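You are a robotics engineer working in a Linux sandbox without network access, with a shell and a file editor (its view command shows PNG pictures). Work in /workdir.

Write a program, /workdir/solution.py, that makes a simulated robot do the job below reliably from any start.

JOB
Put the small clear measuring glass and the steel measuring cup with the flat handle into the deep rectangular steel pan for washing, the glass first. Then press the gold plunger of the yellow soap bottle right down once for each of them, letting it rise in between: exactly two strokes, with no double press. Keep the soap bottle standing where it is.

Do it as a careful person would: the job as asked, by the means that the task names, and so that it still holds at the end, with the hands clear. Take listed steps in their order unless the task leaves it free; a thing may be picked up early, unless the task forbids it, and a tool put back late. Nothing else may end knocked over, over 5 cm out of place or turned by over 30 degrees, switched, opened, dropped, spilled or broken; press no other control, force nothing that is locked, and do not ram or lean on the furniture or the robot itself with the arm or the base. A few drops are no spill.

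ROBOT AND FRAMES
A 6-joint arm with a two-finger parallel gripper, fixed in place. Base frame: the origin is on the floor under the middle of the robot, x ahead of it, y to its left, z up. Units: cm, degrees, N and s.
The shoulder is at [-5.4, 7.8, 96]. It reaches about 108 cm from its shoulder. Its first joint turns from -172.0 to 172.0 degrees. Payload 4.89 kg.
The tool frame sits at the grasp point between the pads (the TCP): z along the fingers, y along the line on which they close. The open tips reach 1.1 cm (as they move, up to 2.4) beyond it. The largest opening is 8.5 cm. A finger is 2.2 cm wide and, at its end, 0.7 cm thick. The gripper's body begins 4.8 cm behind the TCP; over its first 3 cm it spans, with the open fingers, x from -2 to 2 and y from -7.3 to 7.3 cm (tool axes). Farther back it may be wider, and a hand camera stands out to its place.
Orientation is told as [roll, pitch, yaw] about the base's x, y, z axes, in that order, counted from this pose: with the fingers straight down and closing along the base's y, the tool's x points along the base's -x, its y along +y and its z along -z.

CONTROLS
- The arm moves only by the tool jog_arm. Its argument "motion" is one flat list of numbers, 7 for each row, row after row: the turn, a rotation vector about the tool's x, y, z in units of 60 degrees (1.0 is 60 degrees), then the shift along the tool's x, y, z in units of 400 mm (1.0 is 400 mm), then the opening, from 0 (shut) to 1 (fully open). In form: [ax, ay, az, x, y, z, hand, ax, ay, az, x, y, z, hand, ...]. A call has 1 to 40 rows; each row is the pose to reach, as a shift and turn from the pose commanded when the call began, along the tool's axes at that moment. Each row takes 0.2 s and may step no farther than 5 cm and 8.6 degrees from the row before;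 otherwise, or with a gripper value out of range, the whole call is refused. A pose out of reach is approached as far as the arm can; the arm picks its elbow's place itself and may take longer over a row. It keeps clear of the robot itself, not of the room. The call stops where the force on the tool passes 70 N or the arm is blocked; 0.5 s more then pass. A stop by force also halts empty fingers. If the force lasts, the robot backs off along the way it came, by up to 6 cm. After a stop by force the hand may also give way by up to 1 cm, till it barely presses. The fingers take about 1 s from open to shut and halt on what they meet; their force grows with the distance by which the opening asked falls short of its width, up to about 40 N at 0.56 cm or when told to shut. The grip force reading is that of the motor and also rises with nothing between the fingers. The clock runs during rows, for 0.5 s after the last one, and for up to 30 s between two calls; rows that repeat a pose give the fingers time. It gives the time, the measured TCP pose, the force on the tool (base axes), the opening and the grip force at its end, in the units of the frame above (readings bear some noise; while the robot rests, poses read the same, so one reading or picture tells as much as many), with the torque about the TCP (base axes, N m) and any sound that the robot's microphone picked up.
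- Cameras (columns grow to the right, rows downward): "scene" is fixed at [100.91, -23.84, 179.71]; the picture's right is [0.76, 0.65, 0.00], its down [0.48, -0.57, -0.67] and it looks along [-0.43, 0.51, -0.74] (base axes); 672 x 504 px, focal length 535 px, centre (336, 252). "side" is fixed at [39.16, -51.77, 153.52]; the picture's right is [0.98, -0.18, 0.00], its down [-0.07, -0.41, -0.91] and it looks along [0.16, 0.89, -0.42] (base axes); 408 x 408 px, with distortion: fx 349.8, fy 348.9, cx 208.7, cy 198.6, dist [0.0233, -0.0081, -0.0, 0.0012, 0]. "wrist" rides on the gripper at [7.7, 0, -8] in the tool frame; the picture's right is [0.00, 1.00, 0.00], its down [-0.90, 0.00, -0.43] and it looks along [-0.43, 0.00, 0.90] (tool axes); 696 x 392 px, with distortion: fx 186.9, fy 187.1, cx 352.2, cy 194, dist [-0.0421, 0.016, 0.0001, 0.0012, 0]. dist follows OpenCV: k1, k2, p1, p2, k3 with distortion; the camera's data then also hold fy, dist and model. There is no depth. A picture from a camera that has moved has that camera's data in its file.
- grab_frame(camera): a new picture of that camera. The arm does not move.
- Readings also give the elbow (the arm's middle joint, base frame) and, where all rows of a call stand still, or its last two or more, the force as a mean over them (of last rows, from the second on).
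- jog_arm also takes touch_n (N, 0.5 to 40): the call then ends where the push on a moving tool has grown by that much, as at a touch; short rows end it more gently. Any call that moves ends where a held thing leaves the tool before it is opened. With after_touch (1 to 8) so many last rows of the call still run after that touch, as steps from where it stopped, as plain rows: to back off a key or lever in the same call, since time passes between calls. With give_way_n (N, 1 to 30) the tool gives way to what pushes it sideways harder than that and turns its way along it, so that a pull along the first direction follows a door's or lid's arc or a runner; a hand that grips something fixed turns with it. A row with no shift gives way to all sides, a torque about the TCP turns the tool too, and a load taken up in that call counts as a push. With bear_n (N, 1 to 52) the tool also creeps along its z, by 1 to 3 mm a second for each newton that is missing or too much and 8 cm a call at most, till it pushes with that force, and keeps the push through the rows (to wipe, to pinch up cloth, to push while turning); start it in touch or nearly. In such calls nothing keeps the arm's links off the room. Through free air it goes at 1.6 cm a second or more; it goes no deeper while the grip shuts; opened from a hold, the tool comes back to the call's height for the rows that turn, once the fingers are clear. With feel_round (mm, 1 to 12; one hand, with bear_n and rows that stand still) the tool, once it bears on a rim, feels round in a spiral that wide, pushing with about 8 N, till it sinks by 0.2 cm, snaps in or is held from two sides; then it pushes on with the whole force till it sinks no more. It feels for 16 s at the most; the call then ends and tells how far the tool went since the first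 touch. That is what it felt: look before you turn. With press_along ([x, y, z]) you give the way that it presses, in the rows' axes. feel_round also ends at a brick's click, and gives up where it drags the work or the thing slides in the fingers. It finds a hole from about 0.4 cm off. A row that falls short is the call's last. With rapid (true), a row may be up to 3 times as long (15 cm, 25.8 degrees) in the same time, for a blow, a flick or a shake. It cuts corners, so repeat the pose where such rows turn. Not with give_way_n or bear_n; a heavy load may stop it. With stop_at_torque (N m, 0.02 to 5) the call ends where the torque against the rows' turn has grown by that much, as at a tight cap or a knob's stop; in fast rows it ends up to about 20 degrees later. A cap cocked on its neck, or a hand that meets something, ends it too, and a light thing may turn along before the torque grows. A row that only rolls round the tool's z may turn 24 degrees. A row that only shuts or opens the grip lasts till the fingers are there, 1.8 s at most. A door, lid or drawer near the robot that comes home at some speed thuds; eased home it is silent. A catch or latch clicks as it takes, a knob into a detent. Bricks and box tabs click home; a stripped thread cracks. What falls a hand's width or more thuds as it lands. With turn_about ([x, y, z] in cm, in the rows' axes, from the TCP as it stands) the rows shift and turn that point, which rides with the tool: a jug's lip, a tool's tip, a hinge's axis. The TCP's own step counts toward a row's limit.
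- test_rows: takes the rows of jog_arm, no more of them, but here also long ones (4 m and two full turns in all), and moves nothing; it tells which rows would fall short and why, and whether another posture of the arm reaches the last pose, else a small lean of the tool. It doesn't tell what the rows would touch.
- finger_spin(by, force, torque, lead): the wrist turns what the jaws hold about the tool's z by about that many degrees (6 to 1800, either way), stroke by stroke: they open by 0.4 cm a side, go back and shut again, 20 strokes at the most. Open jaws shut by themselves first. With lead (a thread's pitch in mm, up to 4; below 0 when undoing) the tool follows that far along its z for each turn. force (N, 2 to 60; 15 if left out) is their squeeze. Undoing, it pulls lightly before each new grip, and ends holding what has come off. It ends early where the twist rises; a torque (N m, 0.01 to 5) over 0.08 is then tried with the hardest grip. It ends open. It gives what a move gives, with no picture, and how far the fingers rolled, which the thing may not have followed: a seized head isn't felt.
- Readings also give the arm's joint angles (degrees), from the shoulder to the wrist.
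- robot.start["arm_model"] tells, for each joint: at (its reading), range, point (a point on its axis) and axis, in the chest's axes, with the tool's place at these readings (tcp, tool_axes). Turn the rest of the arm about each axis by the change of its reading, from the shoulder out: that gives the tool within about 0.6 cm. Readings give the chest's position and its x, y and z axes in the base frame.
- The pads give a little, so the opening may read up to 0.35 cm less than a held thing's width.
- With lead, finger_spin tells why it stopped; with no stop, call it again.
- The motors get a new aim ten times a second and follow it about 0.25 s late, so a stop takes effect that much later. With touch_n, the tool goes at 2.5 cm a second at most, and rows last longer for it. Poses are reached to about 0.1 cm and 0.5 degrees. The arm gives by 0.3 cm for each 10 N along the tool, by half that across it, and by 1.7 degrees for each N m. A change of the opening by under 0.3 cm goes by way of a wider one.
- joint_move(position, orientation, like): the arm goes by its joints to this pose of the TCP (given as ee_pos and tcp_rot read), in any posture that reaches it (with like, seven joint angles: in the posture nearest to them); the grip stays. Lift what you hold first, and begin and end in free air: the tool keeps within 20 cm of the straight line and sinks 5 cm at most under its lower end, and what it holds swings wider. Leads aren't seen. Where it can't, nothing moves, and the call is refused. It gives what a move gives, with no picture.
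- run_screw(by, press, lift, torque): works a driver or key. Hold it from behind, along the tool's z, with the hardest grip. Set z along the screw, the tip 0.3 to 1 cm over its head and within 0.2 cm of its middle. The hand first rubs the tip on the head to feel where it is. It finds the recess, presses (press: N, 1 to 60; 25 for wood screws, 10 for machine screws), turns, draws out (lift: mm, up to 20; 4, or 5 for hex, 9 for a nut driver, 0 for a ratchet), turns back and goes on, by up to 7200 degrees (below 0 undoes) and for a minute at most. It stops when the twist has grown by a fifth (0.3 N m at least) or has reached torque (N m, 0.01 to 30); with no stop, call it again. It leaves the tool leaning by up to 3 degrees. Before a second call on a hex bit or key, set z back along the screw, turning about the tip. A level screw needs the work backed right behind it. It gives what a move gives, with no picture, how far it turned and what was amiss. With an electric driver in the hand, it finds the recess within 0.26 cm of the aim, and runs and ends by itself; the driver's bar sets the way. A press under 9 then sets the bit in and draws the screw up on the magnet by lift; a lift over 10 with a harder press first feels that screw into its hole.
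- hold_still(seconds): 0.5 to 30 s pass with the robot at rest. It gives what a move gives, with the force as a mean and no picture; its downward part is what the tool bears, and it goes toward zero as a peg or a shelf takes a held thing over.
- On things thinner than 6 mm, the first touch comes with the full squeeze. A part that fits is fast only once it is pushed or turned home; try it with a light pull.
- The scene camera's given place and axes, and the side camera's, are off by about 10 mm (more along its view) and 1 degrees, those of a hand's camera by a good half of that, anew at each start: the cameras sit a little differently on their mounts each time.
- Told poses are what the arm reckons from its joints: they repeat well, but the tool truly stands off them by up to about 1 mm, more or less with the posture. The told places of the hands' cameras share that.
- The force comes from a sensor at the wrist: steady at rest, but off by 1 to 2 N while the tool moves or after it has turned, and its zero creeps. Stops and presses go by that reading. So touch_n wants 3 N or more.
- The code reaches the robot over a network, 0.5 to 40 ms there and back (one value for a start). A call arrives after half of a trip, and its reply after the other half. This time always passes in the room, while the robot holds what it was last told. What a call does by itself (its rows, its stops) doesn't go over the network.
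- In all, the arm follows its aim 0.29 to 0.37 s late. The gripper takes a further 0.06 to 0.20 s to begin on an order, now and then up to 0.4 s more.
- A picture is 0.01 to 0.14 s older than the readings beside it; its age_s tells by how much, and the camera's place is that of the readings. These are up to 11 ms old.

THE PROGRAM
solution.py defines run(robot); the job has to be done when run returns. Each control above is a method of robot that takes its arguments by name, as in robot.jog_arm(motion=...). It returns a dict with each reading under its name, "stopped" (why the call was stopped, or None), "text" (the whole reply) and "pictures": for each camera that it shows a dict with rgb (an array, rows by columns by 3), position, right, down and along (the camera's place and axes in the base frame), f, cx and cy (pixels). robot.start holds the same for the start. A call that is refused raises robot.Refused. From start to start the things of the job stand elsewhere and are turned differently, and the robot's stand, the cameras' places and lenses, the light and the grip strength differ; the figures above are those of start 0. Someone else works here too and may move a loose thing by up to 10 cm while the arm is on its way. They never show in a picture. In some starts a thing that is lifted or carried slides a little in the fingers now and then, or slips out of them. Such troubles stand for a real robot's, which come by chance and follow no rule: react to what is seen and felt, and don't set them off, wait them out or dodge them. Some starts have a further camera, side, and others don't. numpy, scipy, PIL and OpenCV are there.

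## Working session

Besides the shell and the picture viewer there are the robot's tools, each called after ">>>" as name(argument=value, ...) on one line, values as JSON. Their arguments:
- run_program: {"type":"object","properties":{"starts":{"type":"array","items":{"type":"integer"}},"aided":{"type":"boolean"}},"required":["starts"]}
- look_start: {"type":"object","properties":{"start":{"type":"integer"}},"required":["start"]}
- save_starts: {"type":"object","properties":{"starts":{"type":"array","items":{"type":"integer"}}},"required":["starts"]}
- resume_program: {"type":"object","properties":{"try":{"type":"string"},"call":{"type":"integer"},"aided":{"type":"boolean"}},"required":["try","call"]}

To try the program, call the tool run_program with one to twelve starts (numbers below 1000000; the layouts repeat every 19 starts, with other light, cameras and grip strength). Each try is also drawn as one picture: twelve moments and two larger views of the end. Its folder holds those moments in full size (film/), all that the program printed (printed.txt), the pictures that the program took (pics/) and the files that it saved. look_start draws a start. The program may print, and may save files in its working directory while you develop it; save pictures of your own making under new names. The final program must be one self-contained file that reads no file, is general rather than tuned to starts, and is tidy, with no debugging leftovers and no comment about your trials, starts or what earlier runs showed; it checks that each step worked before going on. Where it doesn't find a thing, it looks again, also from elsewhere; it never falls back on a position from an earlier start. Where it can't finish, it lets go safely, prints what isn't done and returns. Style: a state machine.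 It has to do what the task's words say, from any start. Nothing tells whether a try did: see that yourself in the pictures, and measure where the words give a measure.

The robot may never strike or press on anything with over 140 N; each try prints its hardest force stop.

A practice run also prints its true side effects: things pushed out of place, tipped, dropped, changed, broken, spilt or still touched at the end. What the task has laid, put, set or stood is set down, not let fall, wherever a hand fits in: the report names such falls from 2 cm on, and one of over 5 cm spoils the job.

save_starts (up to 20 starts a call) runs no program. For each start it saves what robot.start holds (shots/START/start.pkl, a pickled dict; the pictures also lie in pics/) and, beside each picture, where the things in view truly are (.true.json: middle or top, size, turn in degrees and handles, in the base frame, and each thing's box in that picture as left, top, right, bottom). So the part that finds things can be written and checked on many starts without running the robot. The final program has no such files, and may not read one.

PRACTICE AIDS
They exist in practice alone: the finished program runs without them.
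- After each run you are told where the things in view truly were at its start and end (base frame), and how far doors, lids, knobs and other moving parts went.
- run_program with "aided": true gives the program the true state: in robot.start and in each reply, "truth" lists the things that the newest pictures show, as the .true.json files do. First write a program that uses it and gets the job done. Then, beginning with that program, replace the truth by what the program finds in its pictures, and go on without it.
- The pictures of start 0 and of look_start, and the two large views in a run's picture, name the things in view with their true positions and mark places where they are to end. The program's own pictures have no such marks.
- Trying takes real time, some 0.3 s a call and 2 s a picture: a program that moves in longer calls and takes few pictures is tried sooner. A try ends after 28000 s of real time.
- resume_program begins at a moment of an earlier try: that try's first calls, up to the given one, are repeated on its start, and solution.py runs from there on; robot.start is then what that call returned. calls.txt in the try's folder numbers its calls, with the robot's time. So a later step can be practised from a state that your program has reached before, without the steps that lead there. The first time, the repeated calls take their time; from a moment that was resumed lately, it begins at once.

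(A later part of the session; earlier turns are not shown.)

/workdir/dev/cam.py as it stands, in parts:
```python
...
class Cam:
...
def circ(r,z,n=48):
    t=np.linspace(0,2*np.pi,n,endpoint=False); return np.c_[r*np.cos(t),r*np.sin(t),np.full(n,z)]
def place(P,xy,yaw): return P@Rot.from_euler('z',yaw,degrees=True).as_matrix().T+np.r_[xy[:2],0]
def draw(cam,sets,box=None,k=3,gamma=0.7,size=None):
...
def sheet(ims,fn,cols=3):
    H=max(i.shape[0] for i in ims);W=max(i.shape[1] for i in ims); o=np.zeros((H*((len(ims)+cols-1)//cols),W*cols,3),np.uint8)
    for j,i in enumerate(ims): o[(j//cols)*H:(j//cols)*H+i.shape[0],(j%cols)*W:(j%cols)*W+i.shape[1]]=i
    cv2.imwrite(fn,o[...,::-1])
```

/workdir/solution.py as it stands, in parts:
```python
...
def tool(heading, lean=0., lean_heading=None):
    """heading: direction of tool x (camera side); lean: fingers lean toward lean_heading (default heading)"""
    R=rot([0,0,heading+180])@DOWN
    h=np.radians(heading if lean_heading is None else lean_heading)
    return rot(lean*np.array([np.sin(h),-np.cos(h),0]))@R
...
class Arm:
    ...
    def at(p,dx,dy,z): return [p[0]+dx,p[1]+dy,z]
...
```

View /workdir/pics/a.png

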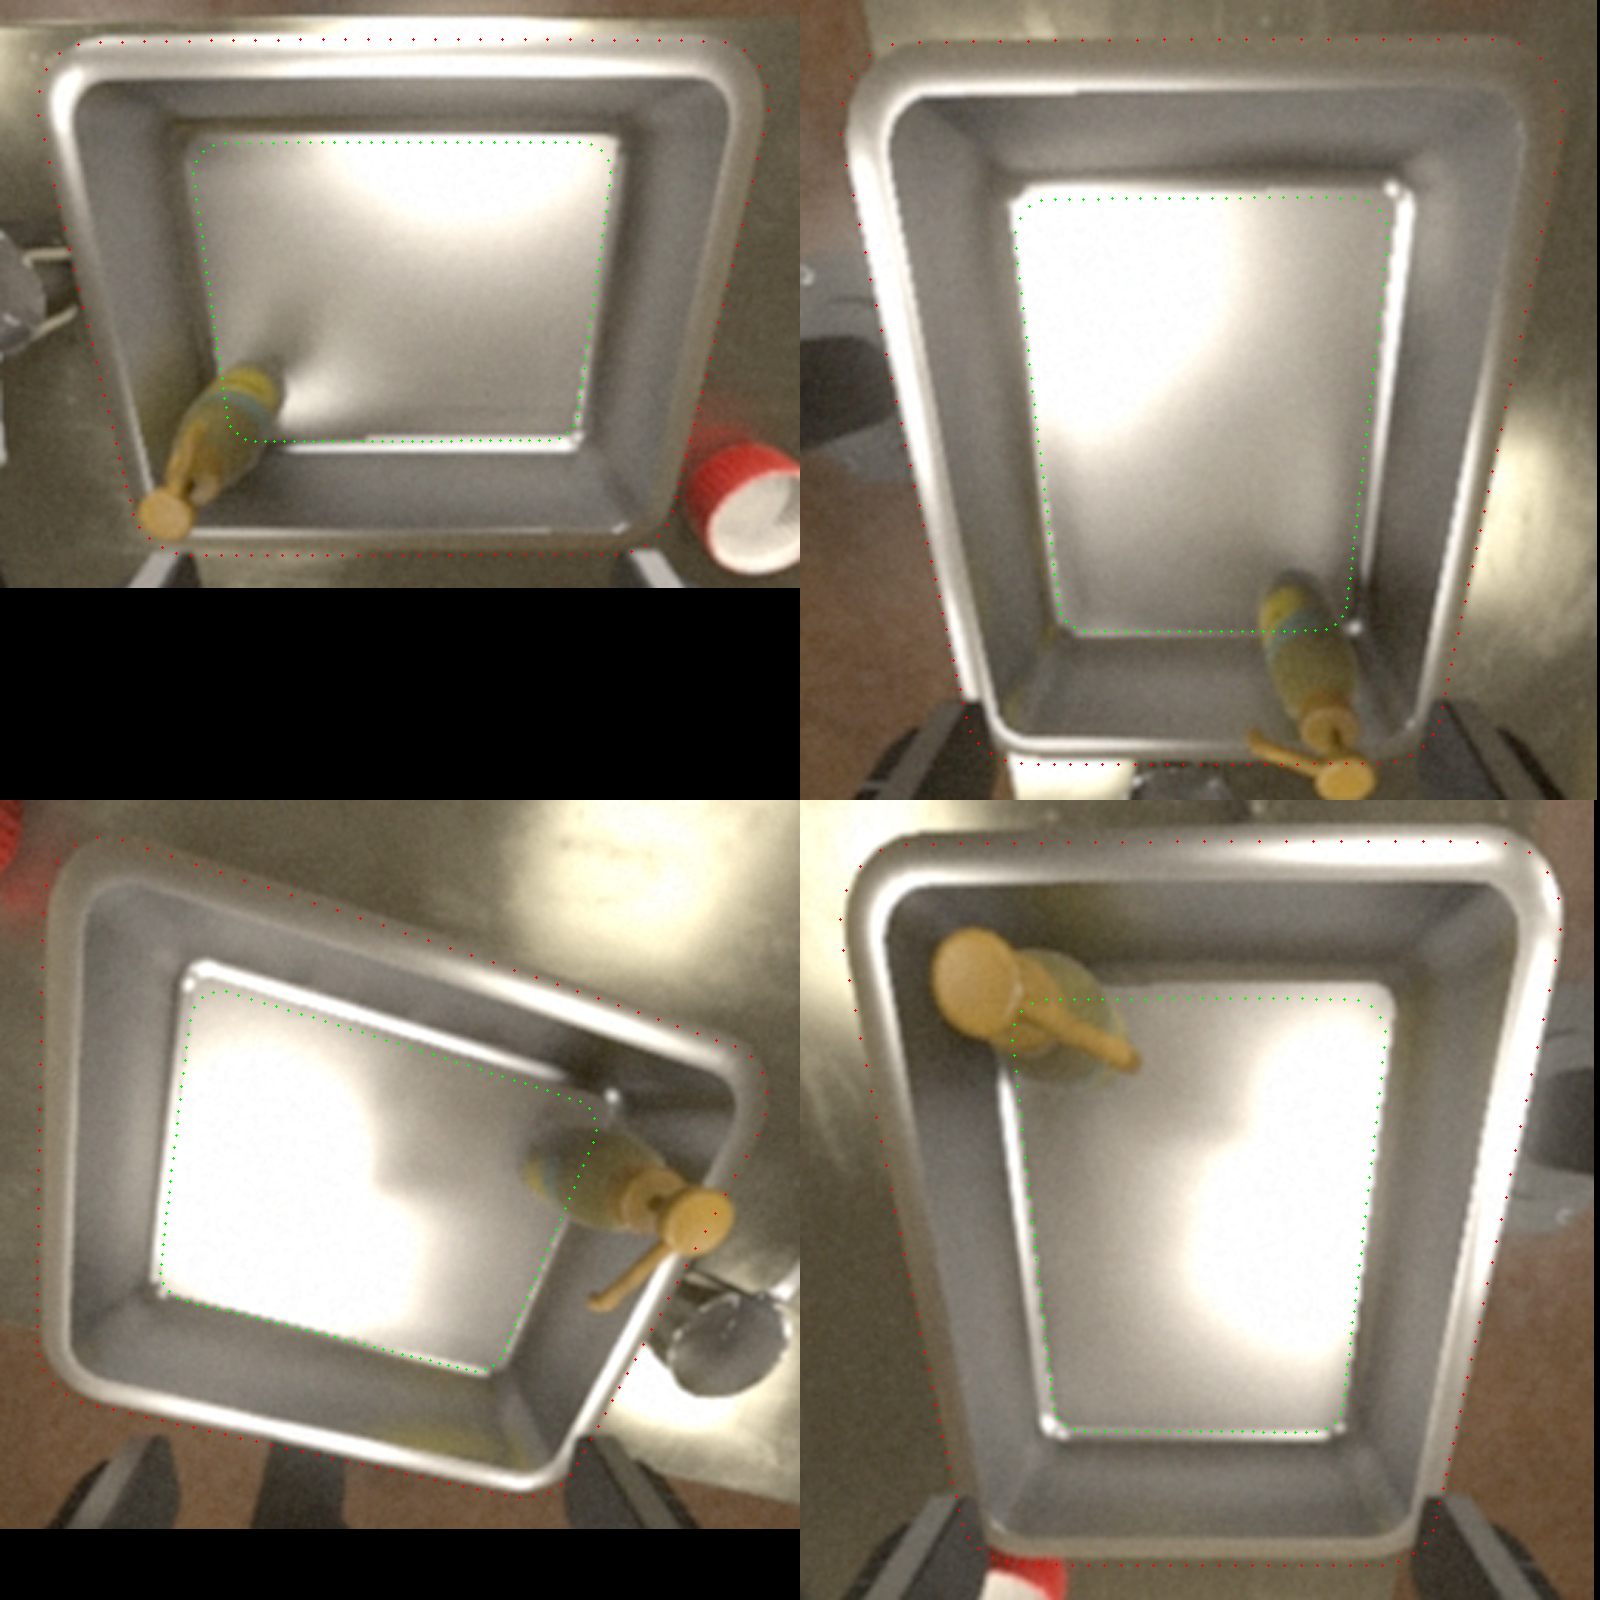

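```bash
cd /workdir; cat > dev/m1.py <<'EOF'
from cam import *
L=pickle.load(open('runs/003_start6/log.pkl','rb'))
ims=[]
u=np.array([np.cos(np.radians(30)),np.sin(np.radians(30))]); cb=np.array([64.1,33.9])-4.35*u
h=np.array([[x,y,99.1] for x in np.linspace(4.2,12.6,12) for y in (-1,1)])
for t,r in L[4:13]:
    c=Cam(r['pictures']['wrist'],np.array([0,-.4,0,0,0,0]))
    if t in 'bt': S=[place(circ(1.2,111.5,16),[55.65,47.9],0),place(circ(2.3,94.2,16),[55.65,47.9],0),place(circ(2.3,103,16),[55.65,47.9],0)]
    if t=='c': S=[place(circ(3.9,99.2),cb,0),place(circ(3.4,94),cb,0),place(h,cb,30)]
    if t=='g': S=[place(circ(2.9,102.3,24),[88.2,2.3],0),place(circ(2,94,16),[88.2,2.3],0)]
    ims.append(draw(c,S,size=500,gamma=.55))
sheet(ims,'pics/a.png',3)
EOF
python3 dev/m1.py
```

```text
(no output)
```

View /workdir/pics/a.png

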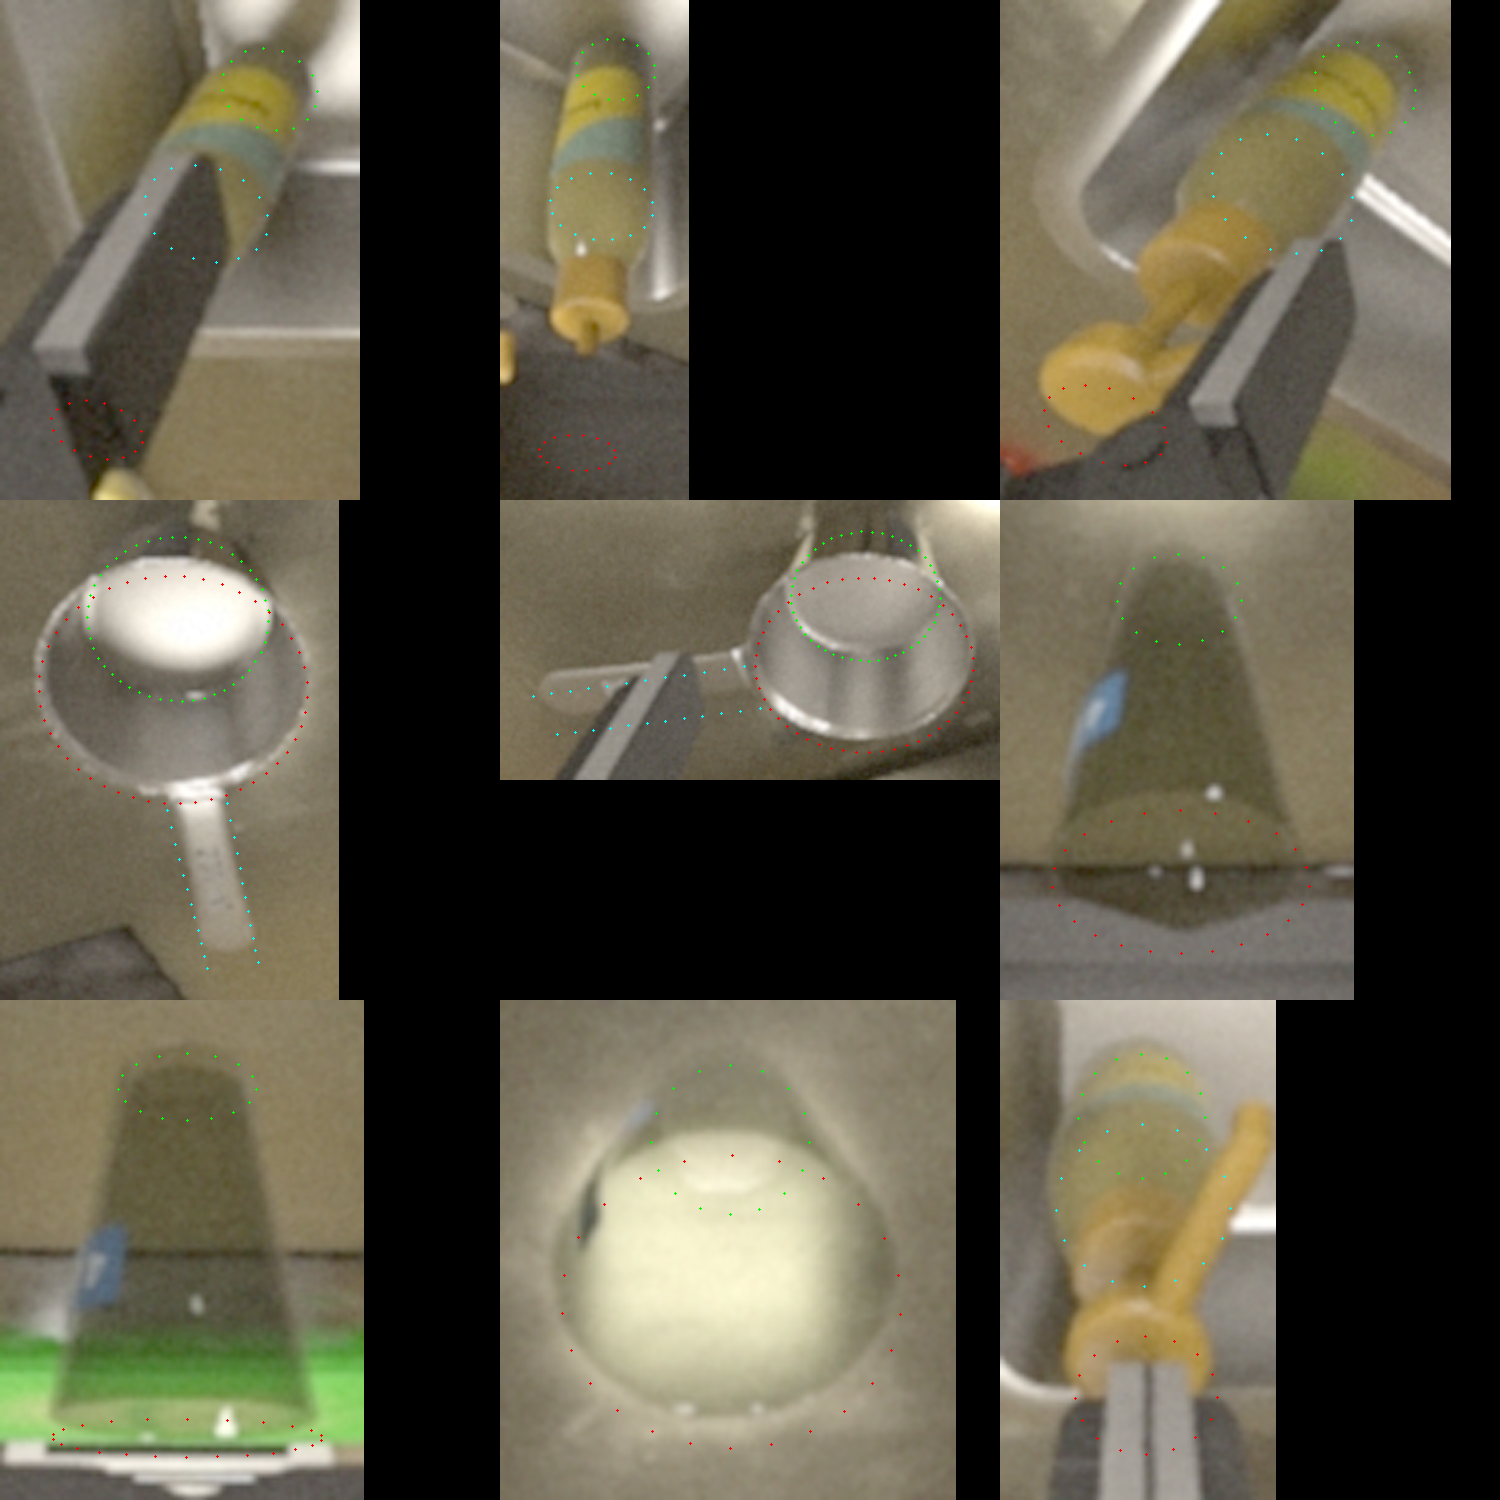

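```bash
cd /workdir; mkdir -p src; cat > src/a_head.py <<'EOF'
"""Put the measuring glass, then the measuring cup, into the steel pan and pump the soap twice.

Lengths are in cm, angles in degrees, forces in N, places in the base frame.
A hand pose is [x, y, z, heading, lean]: the fingers close along a level line, the wrist
camera sits on the side named by the heading, and the fingers lean toward that side.
"""
from dataclasses import dataclass, replace

import cv2
import numpy as np
from scipy.spatial.transform import Rotation

# Shapes of the work, with heights counted from each thing's foot.
COUNTER = 94.0
PAN_HALF, PAN_CORNER, PAN_HEIGHT, PAN_FLOOR = np.array([16.25, 13.25]), 3.0, 10.0, 0.2
PAN_FLANGE, PAN_FOOT_INSET = 1.4, 2.4
GLASS_FOOT, GLASS_RIM, GLASS_HEIGHT = 1.8, 2.85, 8.3
CUP_FOOT, CUP_RIM, CUP_HEIGHT = 3.4, 3.9, 5.2
HANDLE_END, HANDLE_HALF = 12.6, 0.95
BOTTLE_RADIUS, NOZZLE_REACH = 2.5, 5.0
PLUNGER_RADIUS, PLUNGER_HEIGHT, STROKE = 1.25, 17.3, 1.2

# The hand.
FULL_GAP, SHUT_TIP = 8.5, 2.4
FINGERS_DOWN = np.diag([-1.0, 1.0, -1.0])
UP = np.array([0.0, 0.0, 1.0])
TRAVEL_HEIGHT = COUNTER + 26.0


class Trouble(Exception):
    """A step cannot be carried out as planned."""


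@dataclass
class Thing:
    """Where a thing stands: the middle of its foot, its turn, and how well its picture fitted."""
    kind: str
    at: np.ndarray
    yaw: float = 0.0
    score: float = 0.0

    def to_base(self, points):
        return points @ spin(self.yaw).T + self.at

    def to_own(self, points):
        return (points - self.at) @ spin(self.yaw)


def level(angle):
    """Level unit vectors at these angles."""
    angle = np.radians(angle)
    return np.stack([np.cos(angle), np.sin(angle), np.zeros_like(angle)], -1)


def spin(angle):
    """Rotation matrices about the vertical."""
    ahead = level(np.asarray(angle, float))
    return np.stack([ahead, np.cross(UP, ahead), np.broadcast_to(UP, ahead.shape)], -1)


def bearing(vector):
    return np.degrees(np.arctan2(vector[..., 1], vector[..., 0]))


def wrap(angle):
    return (angle + 180.0) % 360.0 - 180.0


def length(vector):
    return np.sqrt(np.sum(np.square(vector), -1))


def grid(*axes):
    """All combinations of the values given, one to a row."""
    return np.stack(np.meshgrid(*axes, indexing="ij"), -1).reshape(-1, len(axes)).astype(float)


def hand_axes(pose):
    """The tool's axes, as matrix columns, for one or many hand poses."""
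    ahead = level(pose[..., 3])
    lean = np.radians(pose[..., 4:5])
    x = np.cos(lean) * ahead + np.sin(lean) * UP
    z = np.sin(lean) * ahead - np.cos(lean) * UP
    return np.stack([x, np.cross(z, x), z], -1)


def shifted(pose, shift):
    moved = np.array(pose, float)
    moved[..., :3] += shift
    return moved


def backed(pose, distance):
    """The pose drawn back along the fingers."""
    return shifted(pose, -distance * hand_axes(pose)[..., 2])


def line(start, end):
    """Poses along a straight move, close enough together to be rows of a jog."""
    change = np.abs(end - start)
    steps = max(length(change[:3]) / 2.5, (change[3] + change[4]) / 5.0, 1.0)
    return np.linspace(start, end, int(np.ceil(steps)) + 1)


def polyline(*corners):
    legs = [line(a, b)[1:] for a, b in zip(corners, corners[1:])]
    return np.vstack([corners[0]] + legs)
EOF
cat > src/b_arm.py <<'EOF'


class Reach:
    """The arm's geometry in its elbow-up posture, taken from the robot's own model."""
    LEAST_ELBOW_BEND, MOST_ROLL = 18.0, 168.0

    def __init__(self, start):
        model = start["arm_model"]
        base, shoulder, _, elbow, wrist, knuckle, flange = np.array(model["point"])
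        across, along = np.array(model["axis"][1]), np.array(model["axis"][6])
        upper, fore = (length(np.cross(link, across)) for link in (elbow - shoulder, wrist - elbow))
        self.pivot = np.array(start["chest position"]) + base
        self.offset = (model["tcp"] - base) @ across
        self.knuckle = length(np.cross(flange - knuckle, along))
        self.hand = (model["tcp"] - knuckle) @ along
        bend = np.cos(np.radians(self.LEAST_ELBOW_BEND))
        self.span = np.sqrt(upper ** 2 + fore ** 2 + 2 * upper * fore * bend)

    def solve(self, poses):
        """First joint's angle, last joint's angle, and both ends of the wrist's cross link."""
        axes = hand_axes(poses)
        centre = poses[..., :3] - self.hand * axes[..., 2] - self.pivot
        sine = self.offset / np.maximum(length(centre[..., :2]), self.offset)
        swing = bearing(centre) - np.degrees(np.arcsin(sine))
        across = level(swing + 90.0)
        ahead = np.cross(axes[..., 2], across)
        ahead /= length(ahead)[..., None]
        roll = np.arctan2(np.sum(axes[..., 0] * across, -1), -np.sum(axes[..., 0] * ahead, -1))
        inner = self.pivot + centre - self.knuckle * ahead
        return swing, np.degrees(roll), inner, inner - self.offset * across

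    def slack(self, poses):
        """How much farther the arm could stretch."""
        return self.span - length(self.solve(poses)[3] - self.pivot)

    def allows(self, poses):
        return (self.slack(poses) > 0) & (np.abs(self.solve(poses)[1]) < self.MOST_ROLL)

    def unwound(self, poses):
        """The poses with headings between which the last joint turns without passing its stop."""
        poses = np.array(poses, float)
        swing = self.solve(poses)[0]
        poses[..., 3] = swing + (poses[..., 3] - swing) % 360.0
        return poses

    def drawn_in(self, poses):
        """The poses, moved toward the robot as far as it takes to reach them."""
        inward = -level(bearing(poses[..., :3] - self.pivot))
        for _ in range(6):
            poses = shifted(poses, np.maximum(0.05 - self.slack(poses), 0)[..., None] * inward)
        return poses


class Arm:
    """Moves the hand along paths of hand poses and keeps the newest readings."""
    ROW_SHIFT, ROW_TURN, MOST_ROWS = 4.5, 8.0, 40

    def __init__(self, robot):
        self.robot = robot
        self.reading = robot.start
        self.reach = Reach(robot.start)
        self.opening = FULL_GAP

    @property
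    def position(self):
        return np.array(self.reading["ee_pos"], float)

    @property
    def axes(self):
        turn = Rotation.from_euler("xyz", self.reading["tcp_rot"], degrees=True)
        return turn.as_matrix() @ FINGERS_DOWN

    @property
    def pose(self):
        heading = bearing(self.axes[:, 1]) + 90.0
        lean = np.degrees(np.arcsin(self.axes[2, 0]))
        return self.reach.unwound(np.r_[self.position, heading, lean])

    @property
    def gap(self):
        return self.reading["finger_gap"]

    def _jog(self, rows, **options):
        rows = np.c_[rows, np.full(len(rows), self.opening / FULL_GAP)]
        self.reading = self.robot.jog_arm(motion=rows.ravel().tolist(), **options)
        return self.reading["stopped"]

    def follow(self, path, **options):
        """Run along the path. Gives the reason if the arm stopped early, else None."""
        while len(path):
            turns = Rotation.from_matrix(self.axes.T @ hand_axes(path))
            rows = np.c_[turns.as_rotvec(degrees=True), (path[:, :3] - self.position) @ self.axes]
            count = min(self.MOST_ROWS // 2, np.argmax(np.r_[length(rows[:, :3]), 180.0] > 150.0))
            rows, path = self._in_steps(rows[:count])[:self.MOST_ROWS], path[count:]
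            stopped = self._jog(rows / np.repeat([60.0, 40.0], 3), **options)
            if stopped:
                return stopped
        return None

    def _in_steps(self, rows):
        """The rows, with more put in wherever a step would be too long."""
        steps, last = [], np.zeros(6)
        for row in rows:
            change = row - last
            parts = max(length(change[:3]) / self.ROW_TURN, length(change[3:]) / self.ROW_SHIFT)
            steps.extend(np.linspace(last, row, int(parts) + 2)[1:])
            last = row
        return np.array(steps)

    def move(self, pose, **options):
        return self.follow(line(self.pose, self.reach.unwound(pose))[1:], **options)

    def set_fingers(self, opening, rows=1):
        """Open or shut the fingers, spread over so many rows."""
        openings = np.linspace(self.gap, opening, rows + 1)[1:].clip(0, FULL_GAP) / FULL_GAP
        motion = np.c_[np.zeros((rows + 2, 6)), np.r_[openings, openings[-1], openings[-1]]]
        self.opening = opening
        self.reading = self.robot.jog_arm(motion=motion.ravel().tolist())

    def rest(self, seconds=0.5):
        """Stand still, and give the mean upward force on the tool."""
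        self.reading = self.robot.hold_still(seconds=seconds)
        return self.reading["ft_force"][2]
EOF
cat > src/c_plan.py <<'EOF'


def hand_balls(gap):
    """Balls [x, y, z, radius] in the tool frame that cover the hand at this opening."""
    tip = SHUT_TIP - 1.3 * (gap / FULL_GAP) ** 2
    balls = [(8.5, 0, -9.3, 2.6), (5.5, 0, -11.5, 1.5), (-4.8, 0, -8.5, 2.2), (-4.8, 0, -11, 2.2)]
    balls += [(0, 0, z, 4.2) for z in (-10.5, -14, -18, -22, -26)]
    for side in (-1, 1):
        balls += [(x, side * (gap / 2 + 0.4), tip - z, 0.55)
                  for x in (-0.6, 0.6) for z in (0.5, 1.8, 3.1)]
        balls += [(0, side * (gap / 2 + 1.3), tip - 5.0, 1.6), (0, side * 1.8, -6.8, 2.0),
                  (0, side * (4.7 + gap / 10), -7.0, 1.8), (0, side * 4.5, -9.5, 1.8)]
    return np.array(balls)


def load_balls(thing, grasp):
    """Balls in the tool frame that cover a thing held at this grasp."""
    if thing.kind == "glass":
        balls = np.array([(0, 0, 1.9, 2.2), (0, 0, 4.0, 2.5), (0, 0, 6.0, 3.0)])
    else:
        ring = level(np.arange(0.0, 360.0, 45.0))
        balls = np.vstack([np.c_[ring * (radius - 1.2) + z * UP, np.full(8, 1.3)]
                           for radius, z in ((CUP_FOOT, 1.3), (CUP_RIM, 4.2))]
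                          + [(x, 0, CUP_HEIGHT, 1.0) for x in np.linspace(5, HANDLE_END - 1, 5)])
    return np.c_[(thing.to_base(balls[:, :3]) - grasp[:3]) @ hand_axes(grasp), balls[:, 3]]


def beyond_rim(points):
    """Level distance of points, in the pan's own frame, outside its rim (below 0 within)."""
    corner = np.abs(points[..., :2]) - (PAN_HALF - PAN_CORNER)
    return length(np.maximum(corner, 0)) + np.minimum(corner.max(-1), 0) - PAN_CORNER


def in_pan(pan, thing):
    return beyond_rim(pan.to_own(thing.at)) < -PAN_FOOT_INSET


def distance_to(thing, points):
    """Distance from points to a thing's surface."""
    own = thing.to_own(points)
    x, y, z = np.moveaxis(own, -1, 0)

    def slab(outside, low, high):
        beyond = np.maximum(low - z, z - high)
        return (np.hypot(np.maximum(outside, 0), np.maximum(beyond, 0))
                + np.minimum(np.maximum(outside, beyond), 0))

    if thing.kind == "pan":
        out = beyond_rim(own)
        wall = np.interp(z, [0, PAN_HEIGHT], [PAN_FOOT_INSET, PAN_FLANGE])
        flange = np.abs(out + PAN_FLANGE / 2) - PAN_FLANGE / 2
        return np.minimum(slab(np.abs(out + wall), 0, PAN_HEIGHT),
                          slab(flange, PAN_HEIGHT - 0.5, PAN_HEIGHT))
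    radial = np.hypot(x, y)
    if thing.kind == "bottle":
        return np.minimum(slab(radial - BOTTLE_RADIUS, 0, PLUNGER_HEIGHT),
                          slab(radial - NOZZLE_REACH, PLUNGER_HEIGHT - 2, PLUNGER_HEIGHT))
    if thing.kind == "glass":
        return slab(radial - GLASS_RIM, 0, GLASS_HEIGHT)
    handle = np.hypot(x - x.clip(0, HANDLE_END - HANDLE_HALF), y) - HANDLE_HALF
    return np.minimum(slab(radial - CUP_RIM, 0, CUP_HEIGHT), slab(handle, CUP_HEIGHT - 0.5, CUP_HEIGHT))


class Planner:
    """Chooses hand poses and paths that the arm reaches and that keep clear of the things."""
    HEADINGS = np.arange(0.0, 360.0, 10.0)
    LEANS = (0.0, 8.0, -8.0, 16.0, -16.0, 24.0, -24.0, 32.0, 40.0)
    AMPLE, LEAST = 2.5, 0.6
    STANDOFF = 7.0
    APPROACH_GAP = {"glass": FULL_GAP, "cup": 4.0}
    RELEASE_GAP = {"glass": FULL_GAP, "cup": 2.4}

    def __init__(self, reach, things):
        self.reach, self.things = reach, things

    def clearance(self, poses, balls, without=None):
        """Least distance of the balls and the wrist from the known things, for each pose."""
        points = poses[..., None, :3] + balls[:, :3] @ np.swapaxes(hand_axes(poses), -1, -2)
        points = np.concatenate([points, np.stack(self.reach.solve(poses)[2:], -2)], -2)
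        radii = np.r_[balls[:, 3], 6.0, 6.5]
        least = np.full(poses.shape[:-1], 50.0)
        for kind, thing in self.things.items():
            if kind != without:
                least = np.minimum(least, (distance_to(thing, points) - radii).min(-1))
        return least

    def room(self, stages, balls, without=None):
        """Clearance over several stages of many candidate moves; -inf where out of reach."""
        good = np.all([self.reach.allows(poses) for poses in stages], 0)
        room = np.full(len(good), -np.inf)
        room[good] = np.min([self.clearance(poses[good], balls, without) for poses in stages], 0)
        return room

    def ranked(self, room, cost):
        """Indices of the candidates with room enough, the best first."""
        merit = np.minimum(room, self.AMPLE) - cost
        order = np.argsort(-merit)
        return order[room[order] > self.LEAST]

    def stretch_cost(self, poses):
        return np.abs(poses[:, 4]) / 40.0 + np.maximum(2.0 - self.reach.slack(poses), 0) / 4.0

    def around(self, point):
        turns = grid(self.HEADINGS, self.LEANS)
        return self.reach.unwound(np.c_[np.tile(point, (len(turns), 1)), turns])

    def viewpoint(self, point, distance, heading, gap):
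        """A pose with the fingers aimed at the point from that far, at about that heading."""
        poses = backed(self.around(point), distance)
        cost = self.stretch_cost(poses) + np.abs(poses[:, 3] - heading) / 60.0
        best = self.ranked(self.room([poses], hand_balls(gap)) - 1.0, cost)
        if not len(best):
            raise Trouble("there is no place to look from")
        return poses[best[0]]

    def grasps(self, thing, now):
        """Grasps, best first: across the glass under its rim, or pinching the cup's wall."""
        if thing.kind == "glass":
            poses, cost = self.around(thing.at + (GLASS_HEIGHT - 2.2) * UP), 0.0
        else:
            poses = np.tile(self.around(thing.at + (CUP_HEIGHT - 0.8) * UP), (2, 1))
            side = poses[:, 3] + np.repeat([90.0, -90.0], len(poses) // 2)
            from_handle = np.abs(wrap(side - thing.yaw))
            poses = shifted(poses, (CUP_RIM - 0.2) * level(side))[from_handle > 50.0]
            cost = from_handle[from_handle > 50.0] / 400.0
        stages = [backed(poses, back) for back in np.linspace(0, self.STANDOFF, 4)]
        room = self.room(stages, hand_balls(self.APPROACH_GAP[thing.kind]), thing.kind)
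        room[~self.reach.allows(shifted(poses, 2.0 * UP))] = -np.inf
        cost = cost + self.stretch_cost(poses) + np.abs(poses[:, 3] - now[3]) / 900.0
        return poses[self.ranked(room, cost)]

    def berth(self, thing, grasp):
        """The hand pose at which to set the held thing on the pan's floor, and its room."""
        pan, bottle = self.things["pan"], self.things["bottle"]
        spots = grid(np.arange(-9, 9.1, 1.5), np.arange(-6, 6.1, 1.5), [PAN_FLOOR], self.HEADINGS)
        feet, headings = pan.to_base(spots[:, :3]), spots[:, 3]
        tcp = feet + spin(headings - grasp[3]) @ (grasp[:3] - thing.at)
        poses = self.reach.unwound(np.c_[tcp, headings, np.full(len(tcp), grasp[4])])
        load = load_balls(thing, grasp)
        room = self.room([poses], load, thing.kind)
        keep = room > self.LEAST
        poses, spots, room = poses[keep], spots[keep], room[keep]
        hand = hand_balls(self.RELEASE_GAP[thing.kind])
        lowering = [shifted(poses, rise * UP) for rise in (0, 3, 6, 9, PAN_HEIGHT + 2.5)]
        leaving = [backed(poses, back) for back in (3.5, self.STANDOFF)]
        room = np.minimum(self.room(lowering, np.vstack([hand, load]), thing.kind),
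                          self.room(leaving, hand, thing.kind))
        cost = np.abs(poses[:, 3] - grasp[3]) / 400.0 + self.stretch_cost(lowering[-1])
        if thing.kind == "glass":
            corner = np.sign(pan.to_own(bottle.at)[:2]) * (-7.5, 4.5)
            cost += length(spots[:, :2] - corner) / 4.0
        else:
            cost -= np.minimum(room, 5.0) / 10.0
        best = self.ranked(room, cost)
        return (poses[best[0]], room[best[0]]) if len(best) else (None, -np.inf)

    def pick(self, thing, now):
        """The best grasp from which the thing can also be set down in the pan."""
        tried = []
        for grasp in self.grasps(thing, now)[:12]:
            tried.append((self.berth(thing, grasp)[1], grasp))
            if tried[-1][0] > self.AMPLE - 0.7:
                break
        if not tried or max(room for room, _ in tried) < self.LEAST:
            raise Trouble(f"there is no clear way to take the {thing.kind}")
        return max(tried, key=lambda entry: entry[0])[1]

    def route(self, start, end, balls, without=None):
        """The shortest of a few paths, straight, over or round, that keeps its distance."""
        end = self.reach.unwound(end)
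        wanted = min(self.AMPLE, self.clearance(np.array([start, end]), balls, without).min() - 0.3)
        aside = level(bearing(end - start) + 90.0)
        paths = [line(start, end)]
        for height in np.unique(np.maximum([end[2], start[2], TRAVEL_HEIGHT, TRAVEL_HEIGHT + 6], end[2])):
            first, last = (shifted(pose, max(height - pose[2], 0) * UP) for pose in (start, end))
            paths += [polyline(start, first, shifted((first + last) / 2, detour * aside), last, end)
                      for detour in (0, 5, -5, 10, -10, 15, -15)]
        paths = [np.vstack([self.reach.drawn_in(path[1:-1]), end]) for path in paths]
        paths.sort(key=lambda path: length(np.diff(np.vstack([start, path])[:, :3], axis=0) * (1, 1, 3)).sum())
        for path in paths:
            if self.clearance(path, balls, without).min() > wanted:
                return path
        raise Trouble("there is no clear path")
EOF
cat > src/x_aided.py <<'EOF'


import pickle, time
class Job:
    def __init__(s, robot):
        s.robot=robot; s.arm=Arm(robot); s.things={}; s.plan=Planner(s.arm.reach,s.things); s.log=[('start',robot.start,robot.start)]; s.take(robot.start)
    def take(s,r):
        for t in r['truth']:
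            n=t['name']; c=np.array(t['centre'],float)
            if n=='steel pan': k=Thing('pan',np.r_[c[:2],COUNTER],t['yaw'])
            elif n=='measuring glass': k=Thing('glass',np.r_[c[:2],t['foot_top_z'][0]])
            elif n=='measuring cup': k=Thing('cup',np.r_[c[:2],t['foot_top_z'][0]]-4.35*level(t['yaw']),t['yaw'])
            elif n=='soap pump': k=Thing('bottle',np.r_[t['handles'][0][:2],COUNTER+PAN_FLOOR])
            else: continue
            o=s.things.get(k.kind)
            if o is not None and length(o.at-k.at)>0.3: print('   truth',k.kind,o.at.round(1),'->',k.at.round(1),t.get('yaw'),'tilt',t.get('tilt'))
            s.things[k.kind]=k
    def snap(s,tag):
        r=s.robot.grab_frame(camera='wrist'); s.log.append((tag,r,s.arm.reading)); s.take(r)
    def say(s,tag,st=None):
        r=s.arm.reading; print(tag,r['time_s'],s.arm.pose.round(1),'F',r['ft_force'],'gap',r['finger_gap'],r['grasp_force'],st or '',r.get('sound',''))
    def go(s,pose,balls=None,without=None):
        st=s.arm.follow(s.plan.route(s.arm.pose,pose,hand_balls(s.arm.opening) if balls is None else balls,without))
        if st: s.say('STOP',st); print(s.arm.reading['text'])
        return st
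    def look(s,tag,point,dist,heading):
        s.go(s.plan.viewpoint(point,dist,heading,s.arm.opening)); s.snap(tag)
    def survey(s):
        a=s.arm
        az=[54,32,10,-12]
        if bearing(a.position-a.reach.pivot)<21: az=az[::-1]
        for z in az:
            p=a.reach.pivot+66*level(float(z)); p[2]=COUNTER+33
            a.move(np.r_[p,z+180,-12]); s.snap('survey')
        pan=s.things['pan']; az=bearing(pan.at-a.reach.pivot)
        for h in (280,170,60): s.look('pan',pan.at+PAN_HEIGHT*UP,19,az+h)
    def fetch(s,kind):
        a=s.arm; P=s.plan
        for attempt in range(4):
            th=s.things[kind]; t0=time.process_time(); g=P.pick(th,a.pose); print('grasp',kind,g.round(1),'plan s',round(time.process_time()-t0,1))
            a.opening=P.APPROACH_GAP[kind]
            az=bearing(th.at-a.reach.pivot)
            s.look(kind+'1',th.at+4*UP,17,g[3]+(80 if g[3]-az<170 else -80))
            s.look(kind+'2',th.at+4*UP,15,g[3])
            if length(s.things[kind].at-th.at)>0.3: continue
            s.go(backed(g,P.STANDOFF)); s.snap(kind+'3')
            if length(s.things[kind].at-th.at)>0.3: continue
            st=a.move(g,touch_n=5); s.say('down',st); s.snap(kind+'4')
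            if length(s.things[kind].at-th.at)>0.3: a.move(backed(g,7)); continue
            f0=a.rest()
            a.set_fingers(0,6); s.say('shut'); s.snap(kind+'5')
            g=a.pose; load=load_balls(th,g)
            st=a.move(shifted(g,2*UP)); s.say('lift',st); print('weight',f0-a.rest()); s.snap(kind+'6')
            b,room=P.berth(th,g); print('berth',b.round(1),round(room,1),s.things['pan'].to_own(b[:3]).round(1))
            balls=np.vstack([hand_balls(a.gap),load])
            if not st: st=s.go(shifted(b,(PAN_HEIGHT+2.5)*UP),balls,kind); s.say('over',st); s.snap(kind+'7')
            if not st: st=a.move(shifted(b,3*UP)); s.say('low',st)
            if st:
                print(a.reading['text']); a.rest(2); s.snap('lost'); a.set_fingers(FULL_GAP); a.move(backed(a.pose,5)); s.snap('lost'); print([t for t in s.log[-1][1]['truth'] if kind in t['name']])
                if in_pan(s.things['pan'],s.things[kind]): return
                continue
            st=a.move(shifted(b,-1*UP),touch_n=4); s.say('set',st); s.snap(kind+'8')
            a.set_fingers(P.RELEASE_GAP[kind],6); s.say('open')
            a.move(backed(a.pose,P.STANDOFF)); s.snap(kind+'9')
            s.look(kind+'A',s.things[kind].at+4*UP,20,a.pose[3]+(60 if a.pose[3]-az<170 else -60))
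            print([t for t in s.log[-1][1]['truth'] if kind in t['name']])
            return
    def pump(s):
        a=s.arm; P=s.plan; top=s.things['bottle'].at+PLUNGER_HEIGHT*UP; az=bearing(top-a.reach.pivot)
        a.opening=0
        s.look('pump1',top,10,az+40); s.look('pump2',top,10,az+170)
        top=s.things['bottle'].at+PLUNGER_HEIGHT*UP
        c=P.around(top); c=backed(c,SHUT_TIP); c=c[a.reach.allows(shifted(c,4*UP))]
        p=c[np.argmin(P.stretch_cost(c)+np.abs(c[:,3]-a.pose[3])/300)]; print('press',p.round(1))
        ahead=level(p[3]); ln=np.radians(p[4]); p=shifted(p,0.0*ahead+1.1*abs(np.sin(ln))*UP)
        s.go(shifted(p,4*UP),without='bottle'); s.snap('pump3')
        for i in range(2):
            a.move(shifted(p,1*UP)); f0=a.rest()
            st=a.move(shifted(p,-2.4*UP),touch_n=16); s.say('press',st); print('   F',a.rest()-f0,'depth',p[2]-a.position[2]); s.snap('pressed'); print('   ',[t['now'] for t in s.log[-1][1]['truth'] if t['name']=='soap pump'])
            a.move(shifted(p,2*UP))
        a.move(a.reach.drawn_in(shifted(p,10*UP)))
def run(robot):
    j=Job(robot)
    try:
        j.survey(); j.fetch('glass'); j.fetch('cup'); j.pump()
    finally:
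        pickle.dump(j.log,open('log.pkl','wb'))
EOF
cat src/a_head.py src/b_arm.py src/c_plan.py src/x_aided.py > solution.py
python3 - <<'EOF'
import pickle,json,glob,time
from solution import *
for s in range(19):
    d=pickle.load(open(f'shots/{s}/start.pkl','rb')); T=[]
    for f in glob.glob(f'shots/{s}/pics/*.true.json'): T+=json.load(open(f))['things']
    d['truth']=T
    class R: start=d
    j=Job(R); P=j.plan; t0=time.time(); out=[]
    for kind in ('glass','cup'):
        th=j.things[kind]; g=P.pick(th,j.arm.pose); b,room=P.berth(th,g)
        path=P.route(shifted(g,2*UP),shifted(b,12.5*UP),np.vstack([hand_balls(3),load_balls(th,g)]),kind)
        j.things[kind]=Thing(kind,b[:3]+spin(b[3]-g[3])@(th.at-g[:3]),th.yaw+b[3]-g[3])
        out+=[kind,g[3:].round(),'->',b[3].round(),j.things['pan'].to_own(j.things[kind].at)[:2].round(1),round(room,1),len(path),path[:,2].max().round()]
    print(s,*out,round(time.time()-t0,1))
EOF
```

```text
0 glass [180.   0.] -> 170.0 [-7.5  3. ] 2.6 37 120.0 cup [170.   0.] -> 120.0 [ 1.5 -0. ] 1.9 20 111.0 0.7
1 glass [180.   0.] -> 170.0 [-7.5  3. ] 2.6 29 120.0 cup [170.   0.] -> 140.0 [ 1.5 -0. ] 1.8 20 111.0 0.6
2 glass [180.   0.] -> 170.0 [-7.5  3. ] 2.6 41 120.0 cup [140.   0.] -> 140.0 [ 1.5 -0. ] 1.8 26 120.0 0.6
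3 glass [180. -24.] -> 270.0 [-7.5  4.5] 2.6 41 120.0 cup [210.   0.] -> 150.0 [0. 0.] 2.0 24 111.0 0.6
4 glass [180. -16.] -> 270.0 [-7.5  4.5] 2.6 35 120.0 cup [190.   0.] -> 110.0 [-3.  -4.5] 2.8 22 111.0 0.6
5 glass [180. -24.] -> 270.0 [-7.5  4.5] 2.6 33 120.0 cup [190.   0.] -> 110.0 [-3.  -4.5] 2.8 22 111.0 0.5
6 glass [180.   0.] -> 170.0 [-7.5  3. ] 2.6 43 120.0 cup [240.   0.] -> 130.0 [ 1.5 -0. ] 1.8 28 111.0 0.7
7 glass [180.   0.] -> 170.0 [-7.5  1.5] 2.6 29 120.0 cup [190.   0.] -> 80.0 [-0. -3.] 2.0 28 111.0 0.5
8 glass [180. -16.] -> 270.0 [-7.5  4.5] 2.6 41 120.0 cup [220.   0.] -> 270.0 [-4.5 -4.5] 2.5 22 111.0 0.7
9 glass [180.  -8.] -> 250.0 [-6.   4.5] 2.5 35 120.0 cup [260.   0.] -> 270.0 [-4.5 -4.5] 2.4 20 111.0 0.6
10 glass [180.   0.] -> 190.0 [-6.   4.5] 2.6 33 120.0 cup [190.   0.] -> 90.0 [-4.5 -4.5] 2.5 26 111.0 0.7
11 glass [180.  -8.] -> 190.0 [-6.   4.5] 2.4 41 120.0 cup [190.   0.] -> 90.0 [-4.5 -4.5] 2.5 26 111.0 0.6
12 glass [180. -16.] -> 270.0 [-7.5  4.5] 2.6 37 120.0 cup [190.   0.] -> 60.0 [-3.  -4.5] 2.6 32 111.0 0.6
13 glass [210.   0.] -> 190.0 [-6.   4.5] 2.6 24 113.0 cup [190.   0.] -> 90.0 [-4.5 -4.5] 2.5 26 111.0 0.6
14 glass [180.   0.] -> 170.0 [-7.5  3. ] 2.6 33 120.0 cup [190.   0.] -> 110.0 [-3.  -4.5] 2.1 22 111.0 0.6
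15 glass [180.   0.] -> 170.0 [-7.5  3. ] 2.6 31 120.0 cup [340.   8.] -> 250.0 [ 3.  -4.5] 2.4 30 120.0 0.9
16 glass [180.   0.] -> 190.0 [-6.   4.5] 2.6 29 120.0 cup [190.   0.] -> 90.0 [-4.5 -4.5] 2.5 26 111.0 0.6
17 glass [180.   0.] -> 170.0 [-7.5  3. ] 2.6 41 120.0 cup [210.   0.] -> 60.0 [-3.  -4.5] 2.0 42 120.0 0.6
18 glass [180.   0.] -> 170.0 [-7.5  3. ] 2.6 35 120.0 cup [190.   0.] -> 290.0 [-3.  -4.5] 2.1 26 111.0 0.7
```

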